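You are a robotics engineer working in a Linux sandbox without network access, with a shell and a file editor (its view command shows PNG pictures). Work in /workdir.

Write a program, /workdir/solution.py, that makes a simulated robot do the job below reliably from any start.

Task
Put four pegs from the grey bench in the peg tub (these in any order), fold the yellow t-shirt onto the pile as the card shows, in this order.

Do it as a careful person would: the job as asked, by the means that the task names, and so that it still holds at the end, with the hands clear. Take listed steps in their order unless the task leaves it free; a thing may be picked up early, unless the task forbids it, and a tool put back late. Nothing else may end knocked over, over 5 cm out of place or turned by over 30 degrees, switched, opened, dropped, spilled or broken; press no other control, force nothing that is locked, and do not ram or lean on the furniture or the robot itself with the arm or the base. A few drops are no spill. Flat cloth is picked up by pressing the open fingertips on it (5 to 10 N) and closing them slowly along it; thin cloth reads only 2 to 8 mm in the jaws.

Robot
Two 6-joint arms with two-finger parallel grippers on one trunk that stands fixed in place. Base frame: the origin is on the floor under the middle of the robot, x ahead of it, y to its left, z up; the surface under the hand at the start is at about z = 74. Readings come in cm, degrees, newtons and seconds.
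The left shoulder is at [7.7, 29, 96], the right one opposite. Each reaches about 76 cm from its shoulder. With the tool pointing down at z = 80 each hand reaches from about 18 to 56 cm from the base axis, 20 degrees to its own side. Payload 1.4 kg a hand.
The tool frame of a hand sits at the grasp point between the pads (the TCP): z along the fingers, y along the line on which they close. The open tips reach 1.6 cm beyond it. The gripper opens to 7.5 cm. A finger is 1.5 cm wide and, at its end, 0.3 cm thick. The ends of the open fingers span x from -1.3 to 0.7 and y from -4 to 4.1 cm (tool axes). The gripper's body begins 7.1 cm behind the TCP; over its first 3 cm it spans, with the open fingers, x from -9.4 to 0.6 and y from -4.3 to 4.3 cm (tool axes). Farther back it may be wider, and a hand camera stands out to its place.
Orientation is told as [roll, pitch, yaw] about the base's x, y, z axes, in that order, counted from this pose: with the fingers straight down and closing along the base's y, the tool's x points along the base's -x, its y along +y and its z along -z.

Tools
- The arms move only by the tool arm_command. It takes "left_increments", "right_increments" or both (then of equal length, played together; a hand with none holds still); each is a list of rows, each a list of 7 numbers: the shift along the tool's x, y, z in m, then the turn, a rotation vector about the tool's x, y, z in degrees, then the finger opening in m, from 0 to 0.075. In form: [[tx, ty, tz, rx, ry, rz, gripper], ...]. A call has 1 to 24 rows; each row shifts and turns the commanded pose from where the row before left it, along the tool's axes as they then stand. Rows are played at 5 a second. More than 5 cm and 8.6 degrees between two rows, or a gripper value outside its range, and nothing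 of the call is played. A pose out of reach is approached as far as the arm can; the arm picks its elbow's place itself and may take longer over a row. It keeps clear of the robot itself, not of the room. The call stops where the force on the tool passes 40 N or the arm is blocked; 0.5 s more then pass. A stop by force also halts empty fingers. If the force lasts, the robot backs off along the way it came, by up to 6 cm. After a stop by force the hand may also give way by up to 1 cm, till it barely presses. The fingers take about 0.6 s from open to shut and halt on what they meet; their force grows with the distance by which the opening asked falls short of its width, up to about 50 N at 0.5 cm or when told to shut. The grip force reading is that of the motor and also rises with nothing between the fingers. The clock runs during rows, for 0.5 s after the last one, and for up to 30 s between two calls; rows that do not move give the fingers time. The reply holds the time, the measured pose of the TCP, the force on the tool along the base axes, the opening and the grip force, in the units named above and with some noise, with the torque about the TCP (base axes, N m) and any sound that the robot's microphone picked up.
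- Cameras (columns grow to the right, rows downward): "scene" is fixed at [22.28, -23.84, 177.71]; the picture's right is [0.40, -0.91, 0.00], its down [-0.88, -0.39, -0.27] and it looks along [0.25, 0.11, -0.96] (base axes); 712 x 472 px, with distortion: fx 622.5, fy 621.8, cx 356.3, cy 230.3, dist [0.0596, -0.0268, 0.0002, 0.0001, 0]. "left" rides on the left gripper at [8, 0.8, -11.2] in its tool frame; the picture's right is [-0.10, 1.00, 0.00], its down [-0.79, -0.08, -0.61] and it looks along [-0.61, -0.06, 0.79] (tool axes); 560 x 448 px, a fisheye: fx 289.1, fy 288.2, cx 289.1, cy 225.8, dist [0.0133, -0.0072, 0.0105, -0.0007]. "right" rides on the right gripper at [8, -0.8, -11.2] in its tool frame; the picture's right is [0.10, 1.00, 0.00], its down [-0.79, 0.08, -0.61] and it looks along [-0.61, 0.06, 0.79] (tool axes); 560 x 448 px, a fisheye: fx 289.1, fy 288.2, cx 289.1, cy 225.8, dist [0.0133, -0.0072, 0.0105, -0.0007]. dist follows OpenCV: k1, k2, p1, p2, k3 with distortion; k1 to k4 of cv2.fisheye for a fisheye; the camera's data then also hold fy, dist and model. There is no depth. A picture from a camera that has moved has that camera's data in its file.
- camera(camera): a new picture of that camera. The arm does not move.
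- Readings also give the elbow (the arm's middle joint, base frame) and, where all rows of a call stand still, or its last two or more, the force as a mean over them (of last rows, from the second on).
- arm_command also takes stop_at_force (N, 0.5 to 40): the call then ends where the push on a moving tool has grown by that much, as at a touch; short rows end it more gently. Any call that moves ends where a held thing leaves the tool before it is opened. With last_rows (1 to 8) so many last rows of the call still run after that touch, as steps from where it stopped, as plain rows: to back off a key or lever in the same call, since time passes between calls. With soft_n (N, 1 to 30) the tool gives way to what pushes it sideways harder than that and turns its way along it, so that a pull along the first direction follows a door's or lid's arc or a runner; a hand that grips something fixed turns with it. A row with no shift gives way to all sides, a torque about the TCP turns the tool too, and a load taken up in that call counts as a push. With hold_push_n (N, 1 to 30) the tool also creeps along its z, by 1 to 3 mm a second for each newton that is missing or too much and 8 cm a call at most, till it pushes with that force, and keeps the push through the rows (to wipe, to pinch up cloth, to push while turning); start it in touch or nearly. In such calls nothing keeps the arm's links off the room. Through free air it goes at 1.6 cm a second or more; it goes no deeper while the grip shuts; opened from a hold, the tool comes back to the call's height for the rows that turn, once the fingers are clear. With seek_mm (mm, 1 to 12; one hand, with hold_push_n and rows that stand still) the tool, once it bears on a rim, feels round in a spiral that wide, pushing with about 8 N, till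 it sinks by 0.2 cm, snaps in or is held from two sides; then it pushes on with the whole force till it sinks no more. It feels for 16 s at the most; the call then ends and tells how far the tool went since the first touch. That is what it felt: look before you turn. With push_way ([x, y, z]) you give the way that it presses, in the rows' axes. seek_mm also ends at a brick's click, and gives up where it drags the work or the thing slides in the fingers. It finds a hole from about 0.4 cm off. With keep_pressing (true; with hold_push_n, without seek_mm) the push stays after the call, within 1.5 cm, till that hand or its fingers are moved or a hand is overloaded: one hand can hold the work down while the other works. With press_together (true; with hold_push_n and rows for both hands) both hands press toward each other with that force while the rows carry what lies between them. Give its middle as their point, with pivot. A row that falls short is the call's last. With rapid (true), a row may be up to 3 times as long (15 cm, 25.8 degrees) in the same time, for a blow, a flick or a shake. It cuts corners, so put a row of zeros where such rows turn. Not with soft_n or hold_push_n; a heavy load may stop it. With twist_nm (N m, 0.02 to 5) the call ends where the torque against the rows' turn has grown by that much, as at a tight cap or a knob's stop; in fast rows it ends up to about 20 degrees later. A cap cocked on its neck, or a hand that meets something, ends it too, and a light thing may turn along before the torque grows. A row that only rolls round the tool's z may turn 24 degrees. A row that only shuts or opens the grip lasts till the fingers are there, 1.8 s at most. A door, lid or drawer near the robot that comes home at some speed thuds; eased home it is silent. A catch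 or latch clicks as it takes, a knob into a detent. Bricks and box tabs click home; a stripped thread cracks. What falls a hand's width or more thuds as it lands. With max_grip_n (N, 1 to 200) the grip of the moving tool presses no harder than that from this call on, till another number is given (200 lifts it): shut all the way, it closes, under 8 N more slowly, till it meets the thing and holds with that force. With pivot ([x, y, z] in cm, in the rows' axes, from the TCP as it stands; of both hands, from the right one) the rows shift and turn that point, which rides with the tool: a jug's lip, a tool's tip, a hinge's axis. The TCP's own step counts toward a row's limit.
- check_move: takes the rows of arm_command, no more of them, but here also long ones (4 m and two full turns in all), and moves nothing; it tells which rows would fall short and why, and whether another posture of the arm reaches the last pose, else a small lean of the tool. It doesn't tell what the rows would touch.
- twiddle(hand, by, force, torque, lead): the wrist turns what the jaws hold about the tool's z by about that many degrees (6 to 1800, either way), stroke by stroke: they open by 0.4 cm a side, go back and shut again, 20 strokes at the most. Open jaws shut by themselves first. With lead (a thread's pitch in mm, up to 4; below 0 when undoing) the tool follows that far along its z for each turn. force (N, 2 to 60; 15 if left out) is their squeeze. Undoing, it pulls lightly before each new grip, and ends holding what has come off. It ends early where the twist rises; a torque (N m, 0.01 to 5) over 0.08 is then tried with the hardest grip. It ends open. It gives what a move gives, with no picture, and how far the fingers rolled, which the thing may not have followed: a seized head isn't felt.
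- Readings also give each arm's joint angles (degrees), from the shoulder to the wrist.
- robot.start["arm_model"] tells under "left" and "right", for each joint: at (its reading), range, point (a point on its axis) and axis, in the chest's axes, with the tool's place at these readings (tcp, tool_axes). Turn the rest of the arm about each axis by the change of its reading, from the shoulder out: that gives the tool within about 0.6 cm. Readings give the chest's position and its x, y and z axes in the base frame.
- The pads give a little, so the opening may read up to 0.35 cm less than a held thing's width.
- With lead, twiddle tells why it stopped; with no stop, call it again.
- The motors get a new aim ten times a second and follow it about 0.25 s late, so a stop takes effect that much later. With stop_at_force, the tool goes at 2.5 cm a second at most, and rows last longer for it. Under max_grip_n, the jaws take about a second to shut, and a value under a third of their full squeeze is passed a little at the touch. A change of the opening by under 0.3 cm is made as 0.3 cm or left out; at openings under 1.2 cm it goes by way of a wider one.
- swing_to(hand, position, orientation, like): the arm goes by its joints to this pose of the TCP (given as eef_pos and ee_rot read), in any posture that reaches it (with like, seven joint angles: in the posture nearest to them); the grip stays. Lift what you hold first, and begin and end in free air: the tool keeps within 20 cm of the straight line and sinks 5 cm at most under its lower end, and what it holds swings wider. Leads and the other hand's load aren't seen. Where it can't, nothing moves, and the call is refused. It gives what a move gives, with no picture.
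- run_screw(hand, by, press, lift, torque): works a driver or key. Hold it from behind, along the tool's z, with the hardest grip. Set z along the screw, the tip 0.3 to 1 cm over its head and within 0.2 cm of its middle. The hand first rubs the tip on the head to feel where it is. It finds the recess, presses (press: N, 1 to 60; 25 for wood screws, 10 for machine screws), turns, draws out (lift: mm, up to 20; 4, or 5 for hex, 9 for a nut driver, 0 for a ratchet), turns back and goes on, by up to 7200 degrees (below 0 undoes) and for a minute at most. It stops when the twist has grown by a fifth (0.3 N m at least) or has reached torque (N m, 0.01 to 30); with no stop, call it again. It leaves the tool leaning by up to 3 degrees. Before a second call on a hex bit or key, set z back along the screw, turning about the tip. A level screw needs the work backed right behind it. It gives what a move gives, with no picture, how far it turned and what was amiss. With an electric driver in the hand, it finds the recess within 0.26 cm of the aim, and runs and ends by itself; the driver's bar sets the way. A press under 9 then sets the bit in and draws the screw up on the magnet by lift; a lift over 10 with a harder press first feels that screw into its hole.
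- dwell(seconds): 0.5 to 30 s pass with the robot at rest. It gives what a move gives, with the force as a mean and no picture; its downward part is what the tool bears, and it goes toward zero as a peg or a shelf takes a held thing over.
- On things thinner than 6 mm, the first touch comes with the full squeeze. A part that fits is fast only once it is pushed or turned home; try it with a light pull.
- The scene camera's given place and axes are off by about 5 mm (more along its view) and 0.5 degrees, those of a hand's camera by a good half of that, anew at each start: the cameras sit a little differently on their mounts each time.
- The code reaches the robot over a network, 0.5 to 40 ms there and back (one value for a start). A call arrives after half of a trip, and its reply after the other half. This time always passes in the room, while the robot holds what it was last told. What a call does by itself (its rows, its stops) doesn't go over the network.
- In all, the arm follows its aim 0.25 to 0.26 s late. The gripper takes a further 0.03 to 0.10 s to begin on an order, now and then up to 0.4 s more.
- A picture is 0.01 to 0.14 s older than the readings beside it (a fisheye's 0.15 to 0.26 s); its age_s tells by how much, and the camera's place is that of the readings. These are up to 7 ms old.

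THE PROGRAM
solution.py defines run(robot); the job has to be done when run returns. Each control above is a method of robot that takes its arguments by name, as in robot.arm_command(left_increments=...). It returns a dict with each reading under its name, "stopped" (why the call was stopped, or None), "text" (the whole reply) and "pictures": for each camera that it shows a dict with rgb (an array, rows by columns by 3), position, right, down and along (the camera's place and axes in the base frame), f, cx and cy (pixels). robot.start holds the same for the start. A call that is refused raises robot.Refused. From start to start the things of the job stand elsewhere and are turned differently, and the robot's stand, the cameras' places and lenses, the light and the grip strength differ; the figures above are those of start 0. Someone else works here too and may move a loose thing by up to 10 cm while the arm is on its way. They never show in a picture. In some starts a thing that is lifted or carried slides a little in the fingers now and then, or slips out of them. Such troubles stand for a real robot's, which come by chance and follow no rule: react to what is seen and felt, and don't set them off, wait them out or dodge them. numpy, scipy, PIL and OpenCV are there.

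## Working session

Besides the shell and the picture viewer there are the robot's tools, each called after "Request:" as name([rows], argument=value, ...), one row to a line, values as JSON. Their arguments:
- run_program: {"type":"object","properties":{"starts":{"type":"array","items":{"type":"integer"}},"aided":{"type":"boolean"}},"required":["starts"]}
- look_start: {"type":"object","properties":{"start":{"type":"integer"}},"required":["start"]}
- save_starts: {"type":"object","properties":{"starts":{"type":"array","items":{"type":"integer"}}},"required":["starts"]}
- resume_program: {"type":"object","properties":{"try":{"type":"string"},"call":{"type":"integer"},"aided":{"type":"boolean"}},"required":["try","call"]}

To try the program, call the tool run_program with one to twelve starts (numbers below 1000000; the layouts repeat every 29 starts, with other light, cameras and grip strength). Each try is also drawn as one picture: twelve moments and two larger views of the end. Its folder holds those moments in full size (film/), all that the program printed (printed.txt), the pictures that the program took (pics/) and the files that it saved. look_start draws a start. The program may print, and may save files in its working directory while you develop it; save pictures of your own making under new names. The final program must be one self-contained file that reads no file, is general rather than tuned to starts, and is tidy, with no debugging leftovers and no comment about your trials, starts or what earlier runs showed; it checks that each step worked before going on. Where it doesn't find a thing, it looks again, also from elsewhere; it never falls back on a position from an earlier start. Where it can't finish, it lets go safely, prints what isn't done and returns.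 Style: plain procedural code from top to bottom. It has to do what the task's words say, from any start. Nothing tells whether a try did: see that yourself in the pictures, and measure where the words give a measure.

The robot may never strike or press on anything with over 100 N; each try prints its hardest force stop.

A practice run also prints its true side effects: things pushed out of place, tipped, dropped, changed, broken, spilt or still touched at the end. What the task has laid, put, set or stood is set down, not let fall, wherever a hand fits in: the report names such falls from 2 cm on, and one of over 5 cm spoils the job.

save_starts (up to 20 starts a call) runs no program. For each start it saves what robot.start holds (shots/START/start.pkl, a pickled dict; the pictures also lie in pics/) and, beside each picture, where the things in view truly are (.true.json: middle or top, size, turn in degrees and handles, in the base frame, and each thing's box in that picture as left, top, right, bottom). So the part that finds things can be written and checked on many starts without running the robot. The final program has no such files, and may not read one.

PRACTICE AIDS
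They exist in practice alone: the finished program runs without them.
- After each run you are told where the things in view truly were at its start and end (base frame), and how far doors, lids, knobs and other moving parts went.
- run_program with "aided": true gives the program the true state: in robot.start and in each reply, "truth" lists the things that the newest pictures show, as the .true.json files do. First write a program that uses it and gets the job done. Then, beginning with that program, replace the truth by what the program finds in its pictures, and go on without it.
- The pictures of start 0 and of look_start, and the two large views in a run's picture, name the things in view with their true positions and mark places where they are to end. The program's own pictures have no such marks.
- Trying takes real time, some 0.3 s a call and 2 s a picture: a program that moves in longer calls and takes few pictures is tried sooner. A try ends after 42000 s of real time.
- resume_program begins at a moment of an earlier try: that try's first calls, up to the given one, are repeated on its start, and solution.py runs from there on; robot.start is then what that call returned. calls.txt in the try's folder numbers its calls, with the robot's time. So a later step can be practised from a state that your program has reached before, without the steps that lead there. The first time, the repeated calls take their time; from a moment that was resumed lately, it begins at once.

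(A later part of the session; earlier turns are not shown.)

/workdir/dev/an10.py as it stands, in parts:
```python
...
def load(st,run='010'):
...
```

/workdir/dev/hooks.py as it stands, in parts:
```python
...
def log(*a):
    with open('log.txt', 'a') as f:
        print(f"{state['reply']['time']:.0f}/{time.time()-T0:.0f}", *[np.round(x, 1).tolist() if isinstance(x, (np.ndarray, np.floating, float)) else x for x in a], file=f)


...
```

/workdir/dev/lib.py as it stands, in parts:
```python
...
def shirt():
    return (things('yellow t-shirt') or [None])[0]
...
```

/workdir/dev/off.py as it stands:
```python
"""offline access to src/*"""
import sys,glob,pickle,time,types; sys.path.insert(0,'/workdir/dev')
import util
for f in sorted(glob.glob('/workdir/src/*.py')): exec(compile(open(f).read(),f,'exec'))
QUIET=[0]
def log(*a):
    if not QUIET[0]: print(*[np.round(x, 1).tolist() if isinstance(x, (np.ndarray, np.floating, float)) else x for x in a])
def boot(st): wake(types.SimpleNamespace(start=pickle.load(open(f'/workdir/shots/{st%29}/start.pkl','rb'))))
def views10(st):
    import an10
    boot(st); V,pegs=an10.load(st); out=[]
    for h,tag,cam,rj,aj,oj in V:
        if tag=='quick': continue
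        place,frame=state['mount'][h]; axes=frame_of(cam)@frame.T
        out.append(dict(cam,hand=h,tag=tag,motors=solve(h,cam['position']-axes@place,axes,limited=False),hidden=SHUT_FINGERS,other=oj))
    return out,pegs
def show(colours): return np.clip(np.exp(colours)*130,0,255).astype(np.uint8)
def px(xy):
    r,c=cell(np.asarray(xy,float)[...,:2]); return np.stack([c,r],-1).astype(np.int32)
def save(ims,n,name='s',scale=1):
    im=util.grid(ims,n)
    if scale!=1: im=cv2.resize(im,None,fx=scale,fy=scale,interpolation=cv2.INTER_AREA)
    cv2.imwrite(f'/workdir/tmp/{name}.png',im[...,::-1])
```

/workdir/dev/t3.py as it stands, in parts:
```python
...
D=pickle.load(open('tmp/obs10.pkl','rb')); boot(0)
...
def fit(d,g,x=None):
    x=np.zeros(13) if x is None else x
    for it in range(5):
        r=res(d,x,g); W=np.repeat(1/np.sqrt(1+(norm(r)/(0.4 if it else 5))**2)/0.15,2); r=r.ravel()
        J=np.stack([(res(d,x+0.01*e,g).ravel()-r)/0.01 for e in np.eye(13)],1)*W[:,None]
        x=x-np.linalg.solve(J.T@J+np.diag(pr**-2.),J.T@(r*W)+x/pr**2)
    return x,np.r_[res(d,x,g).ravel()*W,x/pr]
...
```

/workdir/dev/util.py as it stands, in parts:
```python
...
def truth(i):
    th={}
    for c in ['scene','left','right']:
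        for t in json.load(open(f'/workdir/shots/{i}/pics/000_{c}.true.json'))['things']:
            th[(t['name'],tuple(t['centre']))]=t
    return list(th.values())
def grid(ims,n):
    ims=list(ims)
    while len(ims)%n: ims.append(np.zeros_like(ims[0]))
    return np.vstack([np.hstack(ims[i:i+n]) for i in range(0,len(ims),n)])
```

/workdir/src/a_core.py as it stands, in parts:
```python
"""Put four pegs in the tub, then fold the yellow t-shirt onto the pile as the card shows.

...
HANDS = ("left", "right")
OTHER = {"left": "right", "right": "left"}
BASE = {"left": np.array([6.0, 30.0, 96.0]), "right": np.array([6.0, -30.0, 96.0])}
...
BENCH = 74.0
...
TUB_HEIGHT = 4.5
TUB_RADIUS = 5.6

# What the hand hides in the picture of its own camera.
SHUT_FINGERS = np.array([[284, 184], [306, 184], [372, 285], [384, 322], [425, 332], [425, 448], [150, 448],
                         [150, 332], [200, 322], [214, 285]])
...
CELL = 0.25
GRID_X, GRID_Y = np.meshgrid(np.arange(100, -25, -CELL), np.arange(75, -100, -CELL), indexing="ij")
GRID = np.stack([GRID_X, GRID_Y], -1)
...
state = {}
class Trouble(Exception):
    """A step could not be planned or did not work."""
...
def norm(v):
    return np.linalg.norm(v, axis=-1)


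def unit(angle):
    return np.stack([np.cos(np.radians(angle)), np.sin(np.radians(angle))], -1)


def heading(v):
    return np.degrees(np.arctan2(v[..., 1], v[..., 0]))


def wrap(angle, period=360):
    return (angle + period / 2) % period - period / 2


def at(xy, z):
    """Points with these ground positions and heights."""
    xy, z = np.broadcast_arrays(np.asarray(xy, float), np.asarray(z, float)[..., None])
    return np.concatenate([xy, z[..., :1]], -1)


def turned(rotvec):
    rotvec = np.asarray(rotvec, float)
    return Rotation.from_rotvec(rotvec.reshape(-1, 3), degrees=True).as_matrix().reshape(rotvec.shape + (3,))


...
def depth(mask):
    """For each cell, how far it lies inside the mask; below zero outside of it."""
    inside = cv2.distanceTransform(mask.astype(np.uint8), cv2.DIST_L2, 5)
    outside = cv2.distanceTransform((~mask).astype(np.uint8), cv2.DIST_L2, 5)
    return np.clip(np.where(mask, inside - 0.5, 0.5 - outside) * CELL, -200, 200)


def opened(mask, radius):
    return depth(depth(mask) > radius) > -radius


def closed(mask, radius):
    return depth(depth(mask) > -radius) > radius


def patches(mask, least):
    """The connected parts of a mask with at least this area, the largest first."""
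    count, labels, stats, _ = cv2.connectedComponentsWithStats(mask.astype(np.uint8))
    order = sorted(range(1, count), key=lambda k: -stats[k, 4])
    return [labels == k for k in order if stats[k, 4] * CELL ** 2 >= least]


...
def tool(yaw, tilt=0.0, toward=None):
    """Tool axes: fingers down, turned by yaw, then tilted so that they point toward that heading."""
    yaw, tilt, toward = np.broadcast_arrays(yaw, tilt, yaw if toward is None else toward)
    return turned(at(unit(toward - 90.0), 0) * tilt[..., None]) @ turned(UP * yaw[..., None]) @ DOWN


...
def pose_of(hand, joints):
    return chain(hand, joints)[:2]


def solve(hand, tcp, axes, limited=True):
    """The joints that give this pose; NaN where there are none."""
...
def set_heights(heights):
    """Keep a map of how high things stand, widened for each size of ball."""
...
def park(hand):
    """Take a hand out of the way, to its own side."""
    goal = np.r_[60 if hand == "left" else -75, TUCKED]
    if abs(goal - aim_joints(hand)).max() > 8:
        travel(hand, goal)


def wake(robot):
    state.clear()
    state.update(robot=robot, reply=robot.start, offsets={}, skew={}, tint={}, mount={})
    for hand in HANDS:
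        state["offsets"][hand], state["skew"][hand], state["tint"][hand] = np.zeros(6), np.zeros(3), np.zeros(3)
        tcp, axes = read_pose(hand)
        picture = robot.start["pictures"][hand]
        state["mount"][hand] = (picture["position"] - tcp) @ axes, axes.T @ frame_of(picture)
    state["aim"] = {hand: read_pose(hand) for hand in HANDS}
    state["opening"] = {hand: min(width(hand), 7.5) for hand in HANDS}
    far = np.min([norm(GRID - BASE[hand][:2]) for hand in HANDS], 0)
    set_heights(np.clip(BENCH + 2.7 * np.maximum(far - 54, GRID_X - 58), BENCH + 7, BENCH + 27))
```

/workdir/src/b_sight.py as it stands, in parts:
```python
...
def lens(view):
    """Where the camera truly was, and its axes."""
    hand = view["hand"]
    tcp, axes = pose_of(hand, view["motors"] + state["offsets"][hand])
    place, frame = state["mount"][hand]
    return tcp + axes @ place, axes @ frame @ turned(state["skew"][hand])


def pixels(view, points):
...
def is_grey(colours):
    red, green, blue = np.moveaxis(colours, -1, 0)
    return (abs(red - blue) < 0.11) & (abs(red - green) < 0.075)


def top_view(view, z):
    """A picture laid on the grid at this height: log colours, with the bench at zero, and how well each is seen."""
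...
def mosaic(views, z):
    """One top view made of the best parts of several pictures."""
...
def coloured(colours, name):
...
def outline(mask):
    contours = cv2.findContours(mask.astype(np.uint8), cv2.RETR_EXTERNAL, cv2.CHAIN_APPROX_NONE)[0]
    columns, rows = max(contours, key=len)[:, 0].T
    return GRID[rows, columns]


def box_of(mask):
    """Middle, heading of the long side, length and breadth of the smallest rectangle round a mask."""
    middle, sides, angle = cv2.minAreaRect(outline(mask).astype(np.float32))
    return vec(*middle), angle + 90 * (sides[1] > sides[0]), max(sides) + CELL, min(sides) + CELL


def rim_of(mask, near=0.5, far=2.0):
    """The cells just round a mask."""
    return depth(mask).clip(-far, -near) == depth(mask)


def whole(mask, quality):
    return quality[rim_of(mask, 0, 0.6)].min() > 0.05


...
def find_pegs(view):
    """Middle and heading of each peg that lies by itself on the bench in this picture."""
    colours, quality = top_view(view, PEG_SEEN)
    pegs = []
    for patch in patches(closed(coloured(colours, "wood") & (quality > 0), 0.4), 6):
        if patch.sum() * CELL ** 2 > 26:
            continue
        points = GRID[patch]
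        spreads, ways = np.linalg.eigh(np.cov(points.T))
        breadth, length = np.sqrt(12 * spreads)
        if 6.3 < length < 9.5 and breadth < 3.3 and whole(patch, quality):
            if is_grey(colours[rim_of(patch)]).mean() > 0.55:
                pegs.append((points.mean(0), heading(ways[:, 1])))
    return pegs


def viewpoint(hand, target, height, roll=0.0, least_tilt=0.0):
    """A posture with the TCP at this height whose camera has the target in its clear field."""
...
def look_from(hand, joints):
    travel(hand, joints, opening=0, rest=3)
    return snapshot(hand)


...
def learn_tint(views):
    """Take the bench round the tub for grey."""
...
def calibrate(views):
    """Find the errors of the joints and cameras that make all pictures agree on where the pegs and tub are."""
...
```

View /workdir/tmp/s.png

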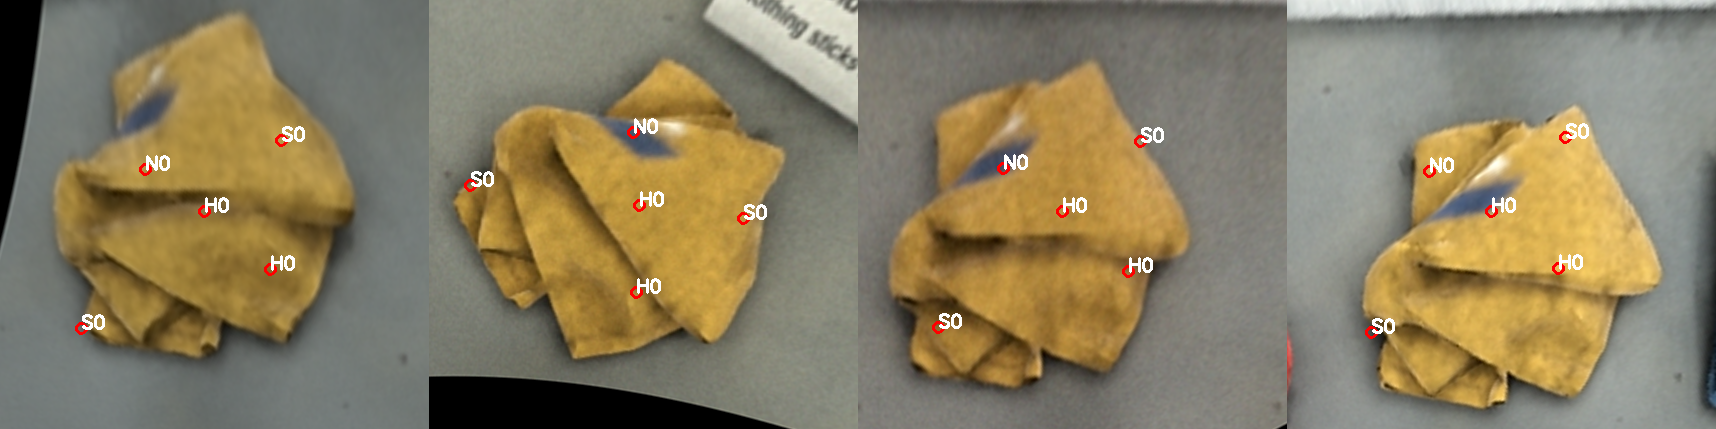

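```bash
cd /workdir; cat > src/c_bench.py <<'E'
def learn_bench(views):
    """Map where the bench is bare, or bears only loose things, and how high the card stands."""
    colours, quality = mosaic(views, BENCH)
    bare = (coloured(colours, "bench") | coloured(colours, "yellow")) & (quality > 0.02)
    bare = patches(closed(opened(closed(bare, 0.3), 1.5), 3), 1000)
    if not bare:
        raise Trouble("the bench was not made out")
    state["bench"] = bare[0]
    state["card"] = np.zeros(GRID_X.shape)
    printed = is_grey(colours) & (abs(colours[..., 1]) > 0.3) & (quality > 0.02) & (norm(GRID) > 45)
    for card in patches(closed(opened(closed(printed, 2.5), 3), 8), 300)[:1]:
        corners = cv2.approxPolyDP(cv2.convexHull(outline(card).astype(np.float32)), 2, True)[:, 0]
        sides = np.roll(corners, -1, 0) - corners
        middles, inward = corners + sides / 2, unit(heading(sides) + 90)
        foot = (np.minimum(norm(sides), 30) * (inward * middles).sum(1) / norm(middles)).argmax()
        behind = (GRID - middles[foot]) @ inward[foot] + 1
        state["card"] = np.clip(CARD_SLOPE * behind, 0, 28) * (depth(card) > -2.5)
        state["bench"] &= state["card"] == 0


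def find_pile(view):
    """Middle, heading of the collar, length and breadth of the pile's top shirt, if the picture shows all of it."""
    colours, quality = top_view(view, PILE_TOP)
    for patch in patches(coloured(colours, "green") & (quality > 0) & (depth(state["bench"]) > -14), 200):
        top = opened(ndimage.binary_fill_holes(closed(patch, 2.5)), 1)
        middle, angle, length, breadth = box_of(top)
        sail = top & (depth(top) > 1) & (colours[..., 0] > 0.1)
        if 20 < length < 28 and 16 < breadth < 24 and sail.sum() * CELL ** 2 > 8 and whole(top, quality):
            return middle, wrap(angle + 180 * ((GRID[sail].mean(0) - middle) @ unit(angle) > 0)), length, breadth


def map_things():
    """Bring the maps of heights and of the bench's free places up to date."""
    pile, angle, length, breadth = state["pile"]
    on_pile = (abs((GRID - pile) @ unit(angle)) < length / 2 + 1) & (abs((GRID - pile) @ unit(angle + 90)) < breadth / 2 + 1)
    on_tub = norm(GRID - state["tub"]) < TUB_RADIUS + 0.5
    set_heights(BENCH + np.max([state["card"], on_pile * (PILE_TOP - BENCH), on_tub * TUB_HEIGHT,
                                state["shirt"] * state["shirt_height"]], 0))
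    state["free"] = depth(state["bench"] & ~on_pile & ~on_tub)


def sweep(hand, facings):
    """Pictures of the bench from a near and a far place in each of these directions."""
    park(OTHER[hand])
    return [look_from(hand, solve(hand, at(BASE[hand][:2] + far * unit(facing), z), tool(facing, tilt)))
            for facing in facings for far, z, tilt in ((25, 103, 6), (46, 101, 20))]


def views_of(hand, target, stands):
    """Pictures of a place, taken one at a time from each (height, roll, tilt) that the hand can take."""
    for stand in stands:
        joints = viewpoint(hand, target, *stand)
        if joints is not None:
            yield look_from(hand, joints)


def nearest_hand(xy):
    return min(HANDS, key=lambda hand: norm(xy - BASE[hand][:2]))


def seek(find, place, what):
    """Look at a place, from elsewhere if need be, till this finder sees its thing."""
    hand = nearest_hand(place)
    park(OTHER[hand])
    for view in views_of(hand, place, ((94, 0, 0), (104, 0, 0), (98, 50, 0), (98, -50, 0), (108, 0, 25))):
        found = find(view)
        if found is not None:
            return found
    raise Trouble(f"{what} was not found")


def middle_of(views, name, z, least):
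    """Roughly where the largest patch of a colour is, on the bench if that is known."""
    colours, quality = mosaic(views, z)
    mask = coloured(colours, name) & (quality > 0.05)
    if "bench" in state:
        mask &= (depth(closed(state["bench"], 16)) > 0) & (state["card"] == 0)
    found = patches(mask, least)
    return GRID[found[0]].mean(0) if found else None


def get_to_know():
    """Survey the bench, calibrate the arms, and find the tub, the pile and the shirt."""
    views = []
    for hand, facings, more in (("right", (-50, -5, 40), (70,)), ("left", (5, -40), (45, -70))):
        seen = sweep(hand, facings)
        if not learn_tint(seen):
            seen += sweep(hand, more)
            if not learn_tint(seen):
                raise Trouble("the tub was not found")
        views += seen
    pegs = [middle for view in views for middle, _ in find_pegs(view)]
    target = np.median(pegs or [middle_of(views, "red", BENCH + 2, 40)], 0)
    close = []
    for hand in HANDS:
        park(OTHER[hand])
        close += views_of(hand, target, ((100, 0, 0), (90, 70, 0), (100, 50, 15), (108, 0, 30), (100, -50, 15),
                                         (90, -70, 0), (88, 0, 20), (88, 0, 0)))
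    calibrate(views + close)
    learn_bench(views)
    if state["bench"][(GRID_X < 20) & (GRID_Y < -40)].sum() * CELL ** 2 > 100:
        views += sweep("right", (-90,))
        learn_bench(views)
    places = [middle_of(views, name, BENCH + 3, 50) for name in ("red", "green", "yellow")]
    if any(place is None for place in places):
        raise Trouble("the tub, the pile and the shirt were not all found")
    state["bench"] |= norm(GRID - places[0]) < TUB_RADIUS + 5
    state["tub"] = seek(find_tub, places[0], "the tub")
    state["pile"] = seek(find_pile, places[1], "the pile")
    state["shirt"], state["shirt_height"] = norm(GRID - places[2]) < 13, 7
    map_things()
    return views + close


E
python3 - <<'E'
s=open('/workdir/src/a_core.py').read()
s=s.replace("TUB_RADIUS = 5.6\n","TUB_RADIUS = 5.6\nPILE_TOP = BENCH + 4.2\nCARD_SLOPE = 2.7\n").replace("BENCH + 2.7 * np.max","BENCH + CARD_SLOPE * np.max")
open('/workdir/src/a_core.py','w').write(s)
s=open('/workdir/src/b_sight.py').read()
s=s.replace("""    for patch in patches(closed(coloured(colours, "wood") & (quality > 0), 0.4), 6):
""","""    cloth = depth(opened(coloured(colours, "yellow"), 1.2)) > -0.5
    for patch in patches(closed(coloured(colours, "wood") & ~cloth & (quality > 0), 0.4), 6):
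""").replace("""            if is_grey(colours[rim_of(patch)]).mean() > 0.55:""","""            if (is_grey(colours) | cloth)[rim_of(patch)].mean() > 0.55:""")
open('/workdir/src/b_sight.py','w').write(s)
E
cat > dev/t7.py <<'E'
from off import *
ims=[]; QUIET[0]=1
for st in (0,1,2,3,4,5,9,12,16,21,27,28):
    V,pegs=views10(st); P=np.array([p['centre'][:2] for p in pegs]); S=[v for v in V if v['tag']=='survey']
    for h in HANDS: learn_tint([v for v in S if v['hand']==h])
    calibrate(V); pickle.dump((state['offsets'],state['skew'],state['tint']),open(f'tmp/cal{st}.pkl','wb'))
    learn_bench(S); F=[m for v in V for m,a in find_pegs(v)]; d=norm(np.array(F)[:,None]-P)
    piles=[p for p in map(find_pile,V) if p is not None]
    print(st,'pegs',(d<3).sum(0),'false',[F[i].round().tolist() for i in np.where(d.min(1)>3)[0]],'pile',[np.r_[p[0],p[1:]].round(1).tolist() for p in piles[:2]],[(t['centre'][:2],t['yaw']+90) for t in util.truth(st) if 'green' in t['name']])
    c,q=mosaic(S,74); im=show(c)*(q>0.02)[...,None].astype(np.uint8)
    im[abs(depth(state['bench']))<.4]=(0,255,255); im[(state['card']>0)&(state['card']%8<2)]=(255,0,255)
    for n in ('red','green','yellow'):
        m=middle_of(S,n,77,50)
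        if m is not None: cv2.circle(im,px(m).tolist(),8,(0,0,255),-1)
    ims.append(im)
save(ims,4,scale=0.6)
E
python3 dev/t7.py
```

```text
0 pegs [12 17 16 16] false [] pile [[62.2, -69.3, -17.4, 20.1, 17.0]] []
1 pegs [12 14 13 16] false [[29.0, -9.0], [34.0, 3.0], [43.0, 8.0]] pile [[46.7, -71.4, -22.8, 20.4, 17.3]] []
2 pegs [14 14 16 16] false [[28.0, 14.0]] pile [] []
3 pegs [11 16 14 10] false [[98.0, -7.0], [57.0, -7.0], [55.0, 1.0]] pile [[45.2, -49.4, -21.8, 20.6, 17.1], [46.1, -49.9, -22.2, 20.3, 19.6]] []
4 pegs [20 20 19 14] false [] pile [] [([7.8, -68.3], -49.0)]
5 pegs [13 20 14 20] false [] pile [[46.7, -58.0, -14.0, 20.8, 17.2]] []
9 pegs [19 12 16 15] false [] pile [[40.7, -57.8, -2.0, 20.2, 16.9]] [([45.1, -58.1], -3.0)]
12 pegs [17 13 17 13] false [[49.0, -21.0]] pile [[56.3, -56.9, -4.1, 20.0, 17.2]] []
16 pegs [ 8 12 12 14] false [] pile [] [([2.6, -68.8], -45.0)]
21 pegs [13 13 10 12] false [[57.0, -18.0], [57.0, -18.0], [34.0, -29.0]] pile [[38.9, -75.4, -30.3, 20.5, 18.0]] []
27 pegs [19 14 16 15] false [[22.0, -45.0]] pile [] [([6.3, -70.3], -40.0)]
28 pegs [14 12  5  9] false [[57.0, 25.0], [49.0, 8.0]] pile [[47.9, -31.2, -4.8, 21.9, 18.5], [45.8, -28.6, -4.6, 20.6, 16.8]] [([48.8, -29.2], -4.0)]
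```

View /workdir/tmp/s.png

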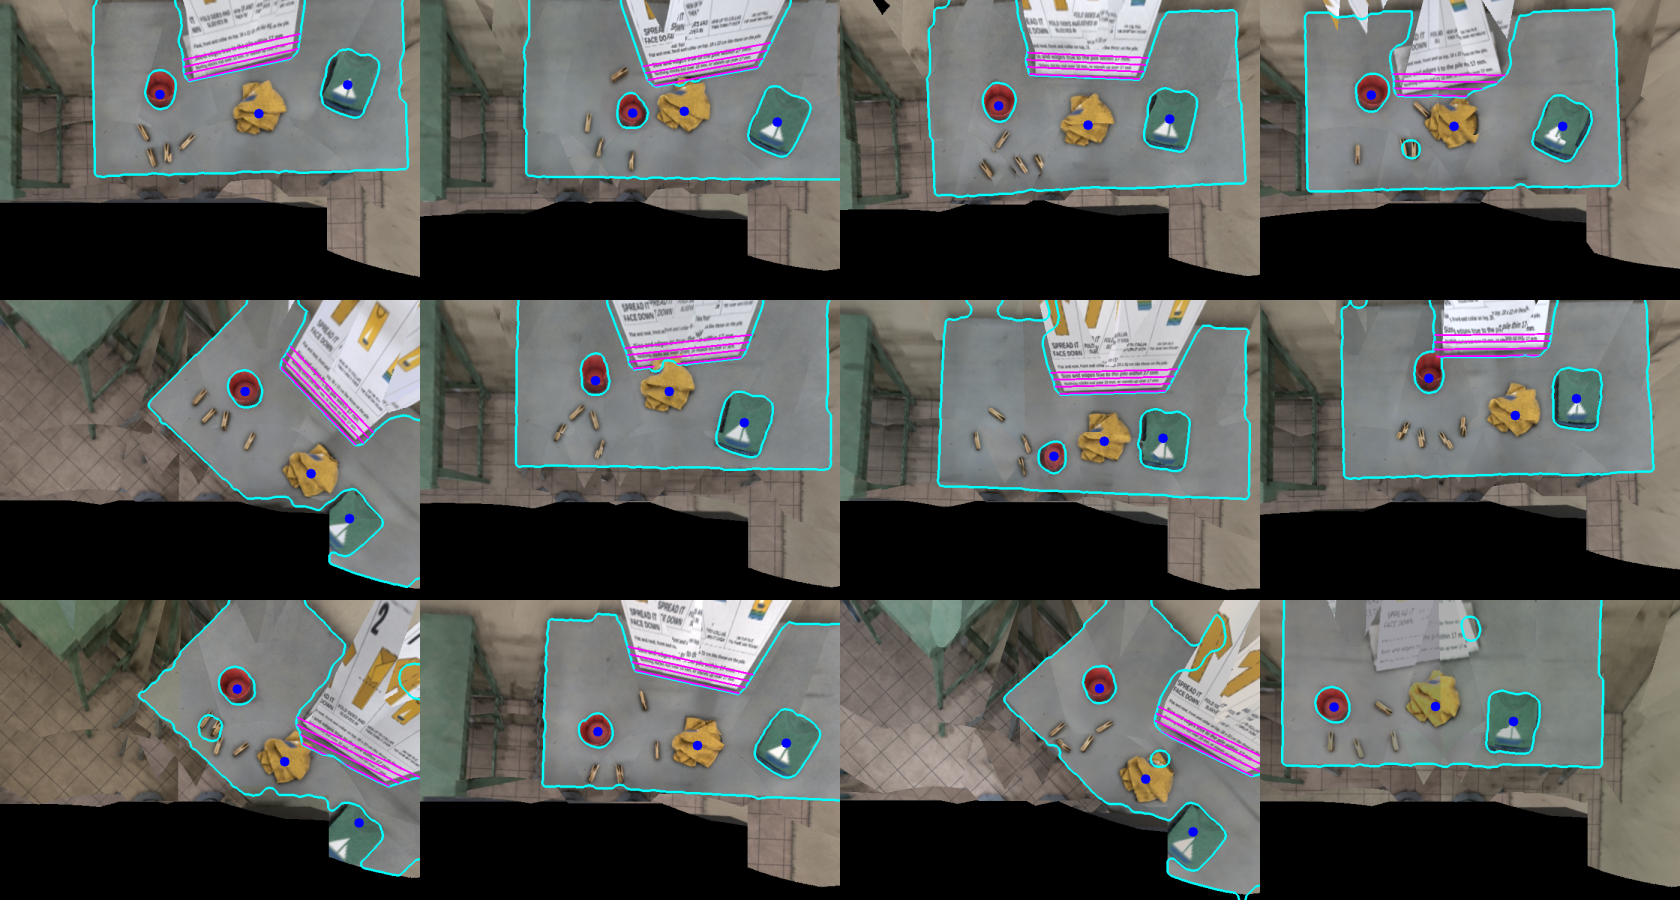

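```bash
cd /workdir; cat > dev/t8.py <<'E'
from t3 import *
print([t for t in util.truth(28) if 'folded' in t['name']])
g=np.zeros(13); g[12]=-.3
for st in (0,2,3,5,9,12,21,28):
    rows,P,mount=D[st]; A=[];B=[]
    for r in rows:
        if r['sail'] is None: continue
        h=r['h']; x=fit([d for d in S if d['st']==st and d['h']==h][0],g)[0]
        tcp,axes=pose_of(h,r['motors']+x[:6]); c=tcp+axes@(mount[h][0]+x[9:12]); w=axes@mount[h][1]@turned(x[6:9])@r['sail']; w/=norm(w)
        M=np.eye(3)-np.outer(w,w); A.append(M); B.append(M@c)
    p,rs=np.linalg.lstsq(np.vstack(A),np.concatenate(B))[:2]; print(st,len(A),p.round(1),rs.round(2))
ims=[]
for st in (9,28,12,0):
    V,_=views10(st); state['offsets'],state['skew'],state['tint']=pickle.load(open(f'tmp/cal{st}.pkl','rb'))
    c=middle_of([v for v in V if v['hand']=='right'][:4],'green',77,150)
    v=max(V,key=lambda v:top_view(v,77)[1][norm(GRID-c)<12].min()); u=pixels(v,at(c,77)).astype(int)
    im=cv2.getRectSubPix(v['rgb'],(220,220),u.astype(float).tolist()); ims.append(cv2.resize(im,None,fx=2,fy=2,interpolation=cv2.INTER_CUBIC)); print(lens(v)[0].round(),c.round())
save(ims,4)
E
python3 dev/t8.py
```

```text
[{'name': 'folded green t-shirt', 'centre': [48.8, -29.2, 77.1], 'size': [18.9, 22.9, 2.1], 'yaw': -94.0, 'tilt': 0, 'foot_top_z': [76.1, 78.2], 'box': [47, 150, 147, 267]}, {'name': 'folded blue t-shirt', 'centre': [48.6, -30.5, 75.0], 'size': [18.9, 22.9, 2.1], 'yaw': -97.0, 'tilt': 0, 'foot_top_z': [73.8, 76.2], 'box': [51, 137, 150, 249]}]
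0 3 [ 57.9 -66.6  77.4] [0.3]
2 2 [ 43.3 -61.8  77.2] [0.]
3 4 [ 41.1 -47.7  78.4] [0.54]
5 3 [ 43.6 -57.8  76.7] [0.89]
9 2 [ 39.2 -58.8  75.7] [0.57]
12 5 [ 51.9 -56.1  77.3] [0.32]
21 2 [ 38.4 -74.2  75.8] [1.31]
28 2 [ 43.1 -28.8  75.6] [0.22]
[ 22. -32. 114.] [ 42. -60.]
[ 19. -21. 113.] [ 50. -31.]
[ 28. -58. 108.] [ 59. -57.]
[ 29. -58. 108.] [ 65. -70.]
```

View /workdir/tmp/s.png

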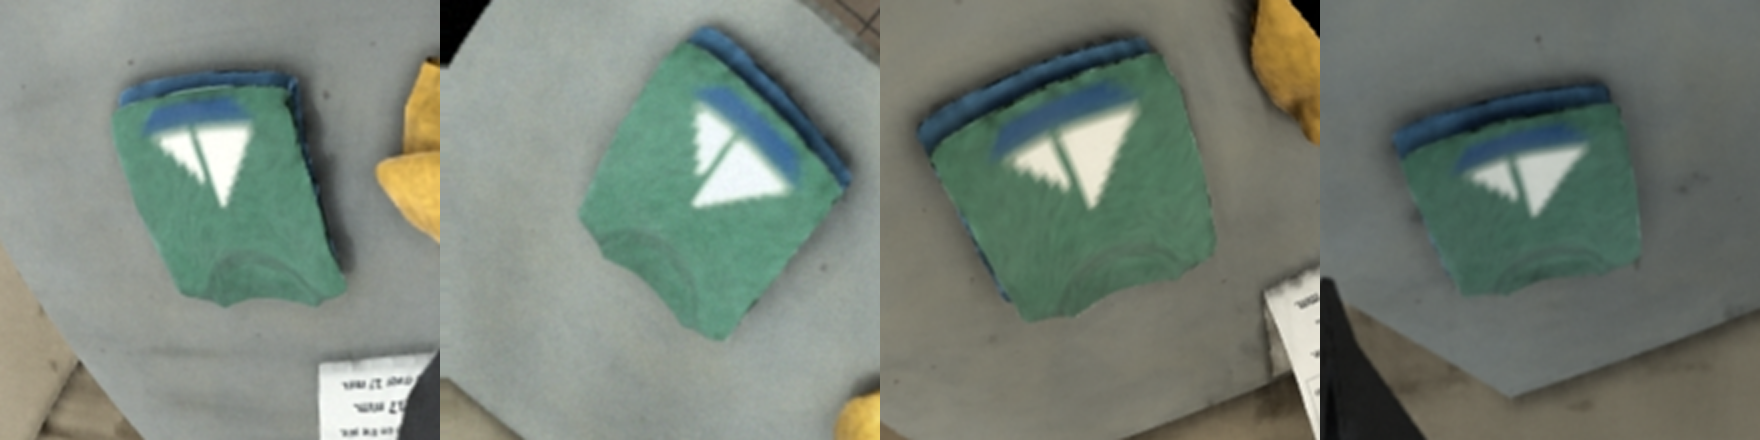

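```bash
cd /workdir; cat > dev/t9.py <<'E'
from off import *
V,pegs=views10(28); state['offsets'],state['skew'],state['tint']=pickle.load(open(f'tmp/cal28.pkl','rb'))
L=[v for v in V if v['hand']=='left']
save([L[i]['rgb'] for i in (2,4,7)],3)
for st in (28,27,21,0,5):
  V,pegs=views10(st); state['offsets'],state['skew'],state['tint']=pickle.load(open(f'tmp/cal{st}.pkl','rb'))
  for h in HANDS:
    o=[]
    for v in [v for v in V if v['hand']==h][-7::2]:
        c,q=top_view(v,75); w=c[...,0]-c[...,2]; m=(norm(GRID-pegs[0]['centre'][:2])<4)&(q>0); y=coloured(c,'yellow')&(state.get('a',1))&(norm(GRID-[t for t in util.truth(st) if 'yellow' in t['name']][0]['centre'][:2])<7)&(q>0)
        if m.sum()>500: o.append((int(np.median(v['rgb'][:150,200:360,1])),np.percentile(w[m],[40,85,93]).round(2).tolist(),np.median(c[y,1]-c[y,2]).round(2).item() if y.any() else 0))
    print(st,h[0],*o)
import glob
print(sorted(int(np.percentile(cv2.imread(f)[:150,150:410,1],60)) for f in glob.glob('shots/*/pics/000_[lr]*.png')+glob.glob('runs/00[78]*/pics/000_[lr]*.png')))
E
python3 dev/t9.py
```

```text
28 l (230, [0.02, 0.41, 0.5], -0.0) (218, [0.02, 0.46, 0.52], -0.0) (236, [0.02, 0.44, 0.52], -0.0)
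28 r (185, [0.01, 0.4, 0.48], 0) (182, [0.01, 0.51, 0.54], -0.0) (156, [0.0, 0.38, 0.48], 0) (155, [0.01, 0.46, 0.54], 0)
27 l (149, [-0.07, 0.31, 0.36], 0) (156, [-0.06, 0.41, 0.46], 0) (152, [-0.07, 0.3, 0.36], 0.0) (149, [-0.06, 0.42, 0.46], 0.0)
27 r (169, [-0.01, 0.35, 0.39], 0.01) (165, [-0.0, 0.42, 0.45], 0.0) (163, [-0.01, 0.39, 0.42], 0) (146, [-0.01, 0.32, 0.41], 0)
21 l (124, [0.05, 0.5, 0.55], -0.0) (128, [0.03, 0.51, 0.57], 0.0) (125, [0.04, 0.52, 0.6], 0.0)
21 r (91, [0.04, 0.45, 0.52], -0.0) (98, [0.03, 0.41, 0.5], 0) (96, [0.04, 0.46, 0.52], 0)
0 l (111, [-0.0, 0.39, 0.44], 0.0) (135, [-0.01, 0.36, 0.42], -0.01) (113, [-0.01, 0.43, 0.46], 0.0)
0 r (118, [-0.03, 0.38, 0.42], 0) (115, [-0.02, 0.37, 0.43], 0.0) (127, [-0.02, 0.38, 0.41], 0)
5 l (154, [-0.03, 0.45, 0.5], -0.02) (159, [-0.03, 0.36, 0.42], 0.0) (163, [-0.03, 0.42, 0.48], -0.0)
5 r (143, [-0.03, 0.48, 0.54], 0.0) (144, [-0.01, 0.55, 0.58], 0)
[89, 93, 93, 96, 96, 96, 96, 96, 96, 97, 99, 101, 101, 103, 105, 105, 105, 105, 105, 105, 107, 107, 107, 108, 108, 108, 108, 108, 108, 109, 109, 109, 109, 110, 111, 111, 111, 112, 112, 112, 112, 112, 112, 112, 113, 114, 114, 114, 114, 115, 115, 115, 115, 116, 116, 116, 116, 116, 117, 117, 117, 118, 118, 118, 118, 119, 119, 120, 120, 120, 120, 120, 121, 121, 121, 121, 122, 122, 122, 122, 123, 124, 125, 125, 125, 125, 127, 127, 128, 128, 130, 130, 130, 130, 130, 130, 132, 133, 133, 133, 133, 133, 133, 134, 135, 135, 135, 135, 135, 141, 143, 144, 146, 146, 150, 150, 153, 153, 153, 153, 157, 157, 157, 159, 159, 159, 166, 166, 166, 213]
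```

View /workdir/tmp/s.png

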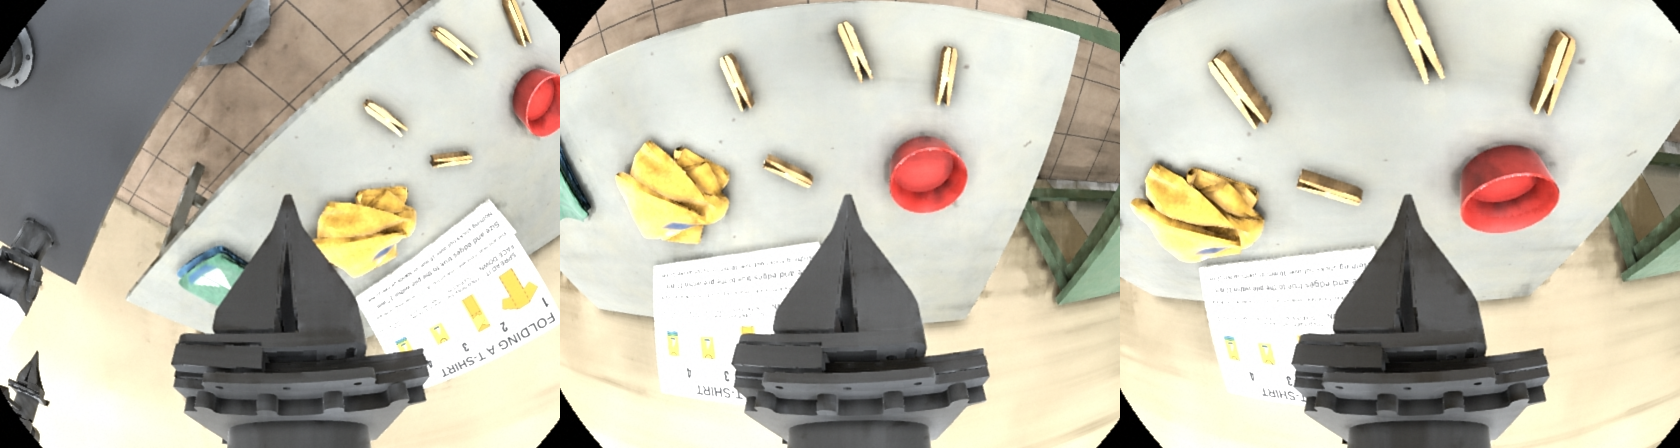

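```bash
cd /workdir
cat > dev/t10.py <<'E'
import cv2,glob,sys,numpy as np,re; sys.path.insert(0,'dev'); import util
ims=[]
for tag in ('diag','flat'):
  for d in sorted(glob.glob('runs/008_*')):
    f=glob.glob(d+f'/top*{tag}.png')
    if not f: continue
    im=cv2.imread(f[0]); L=[l for l in open(d+'/log.txt') if l.startswith(tag)][-1]
    try:
        c,n=eval(L.split('|')[1].split()[0])
        for i,p in enumerate(c+[n]):
            u=(int((50-p[1])/.2),int((90-p[0])/.2)); cv2.putText(im,'HHSSN'[i],(u[0]-6,u[1]+6),0,0.7,(0,0,255),2)
    except Exception as e: pass
    im=im[50:400,90:510].copy(); cv2.putText(im,d[-7:]+tag,(5,20),0,.6,(255,255,255),2); ims.append(cv2.resize(im,None,fx=.7,fy=.7,interpolation=cv2.INTER_AREA))
cv2.imwrite('tmp/s.png',util.grid(ims,6))
for d in sorted(glob.glob('runs/008_*'))[:7]:
    o=[]
    for l in open(d+'/log.txt'):
        m=re.match(r'd(\d+) (-?\d+) .*?l\[(.*?)\].*?r\[(.*?)\]',l)
        if m: o.append(f"{m[1]}:{float(m[3].split(',')[1])-float(m[4].split(',')[1]):.1f}/{m[2]}")
    print(d[-7:],*o)
E
python3 dev/t10.py
```

```text
_start0 37:36.6/0 39:37.6/0 40:38.5/12 42:39.3/9 43:40.1/15 45:40.7/15 38:34.2/17
start10 39:39.0/6 41:40.2/1 42:41.4/8 44:42.3/10 45:43.2/9 47:44.0/10 18:14.2/4 20:15.8/7 22:16.8/-0 24:18.9/3 26:20.8/8 28:22.0/-2 30:24.0/5 32:25.7/8 34:26.9/-3 36:28.9/7
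start12 39:39.7/2 41:41.0/5 42:42.2/5 44:43.4/8 45:44.3/2 47:45.4/6 38:38.4/4 40:40.1/3 42:42.0/2 44:43.9/2 46:45.2/8 48:46.4/6 50:47.6/11 52:48.9/10 54:50.0/18
start13 44:43.7/4 46:44.9/1 47:46.1/6 49:47.2/7 50:48.2/12 52:49.2/8 38:37.7/-1 40:39.6/5 42:41.2/3 44:42.7/6 46:43.9/3 48:45.0/13 50:45.9/16 52:46.9/16
start14 41:41.1/1 43:42.4/6 44:43.6/-1 46:44.7/6 47:45.9/8 49:46.8/6 38:37.9/5 40:40.0/-1 42:41.7/-1 44:43.4/4 46:44.7/9 48:46.1/12 50:47.2/9 52:48.2/17
start15 40:39.9/0 41:41.3/4 43:42.8/5 44:44.2/0 46:45.7/2 47:47.3/6
start18 37:36.8/6 39:38.2/0 40:39.1/7 42:41.2/7 43:42.6/2 45:44.0/3
```

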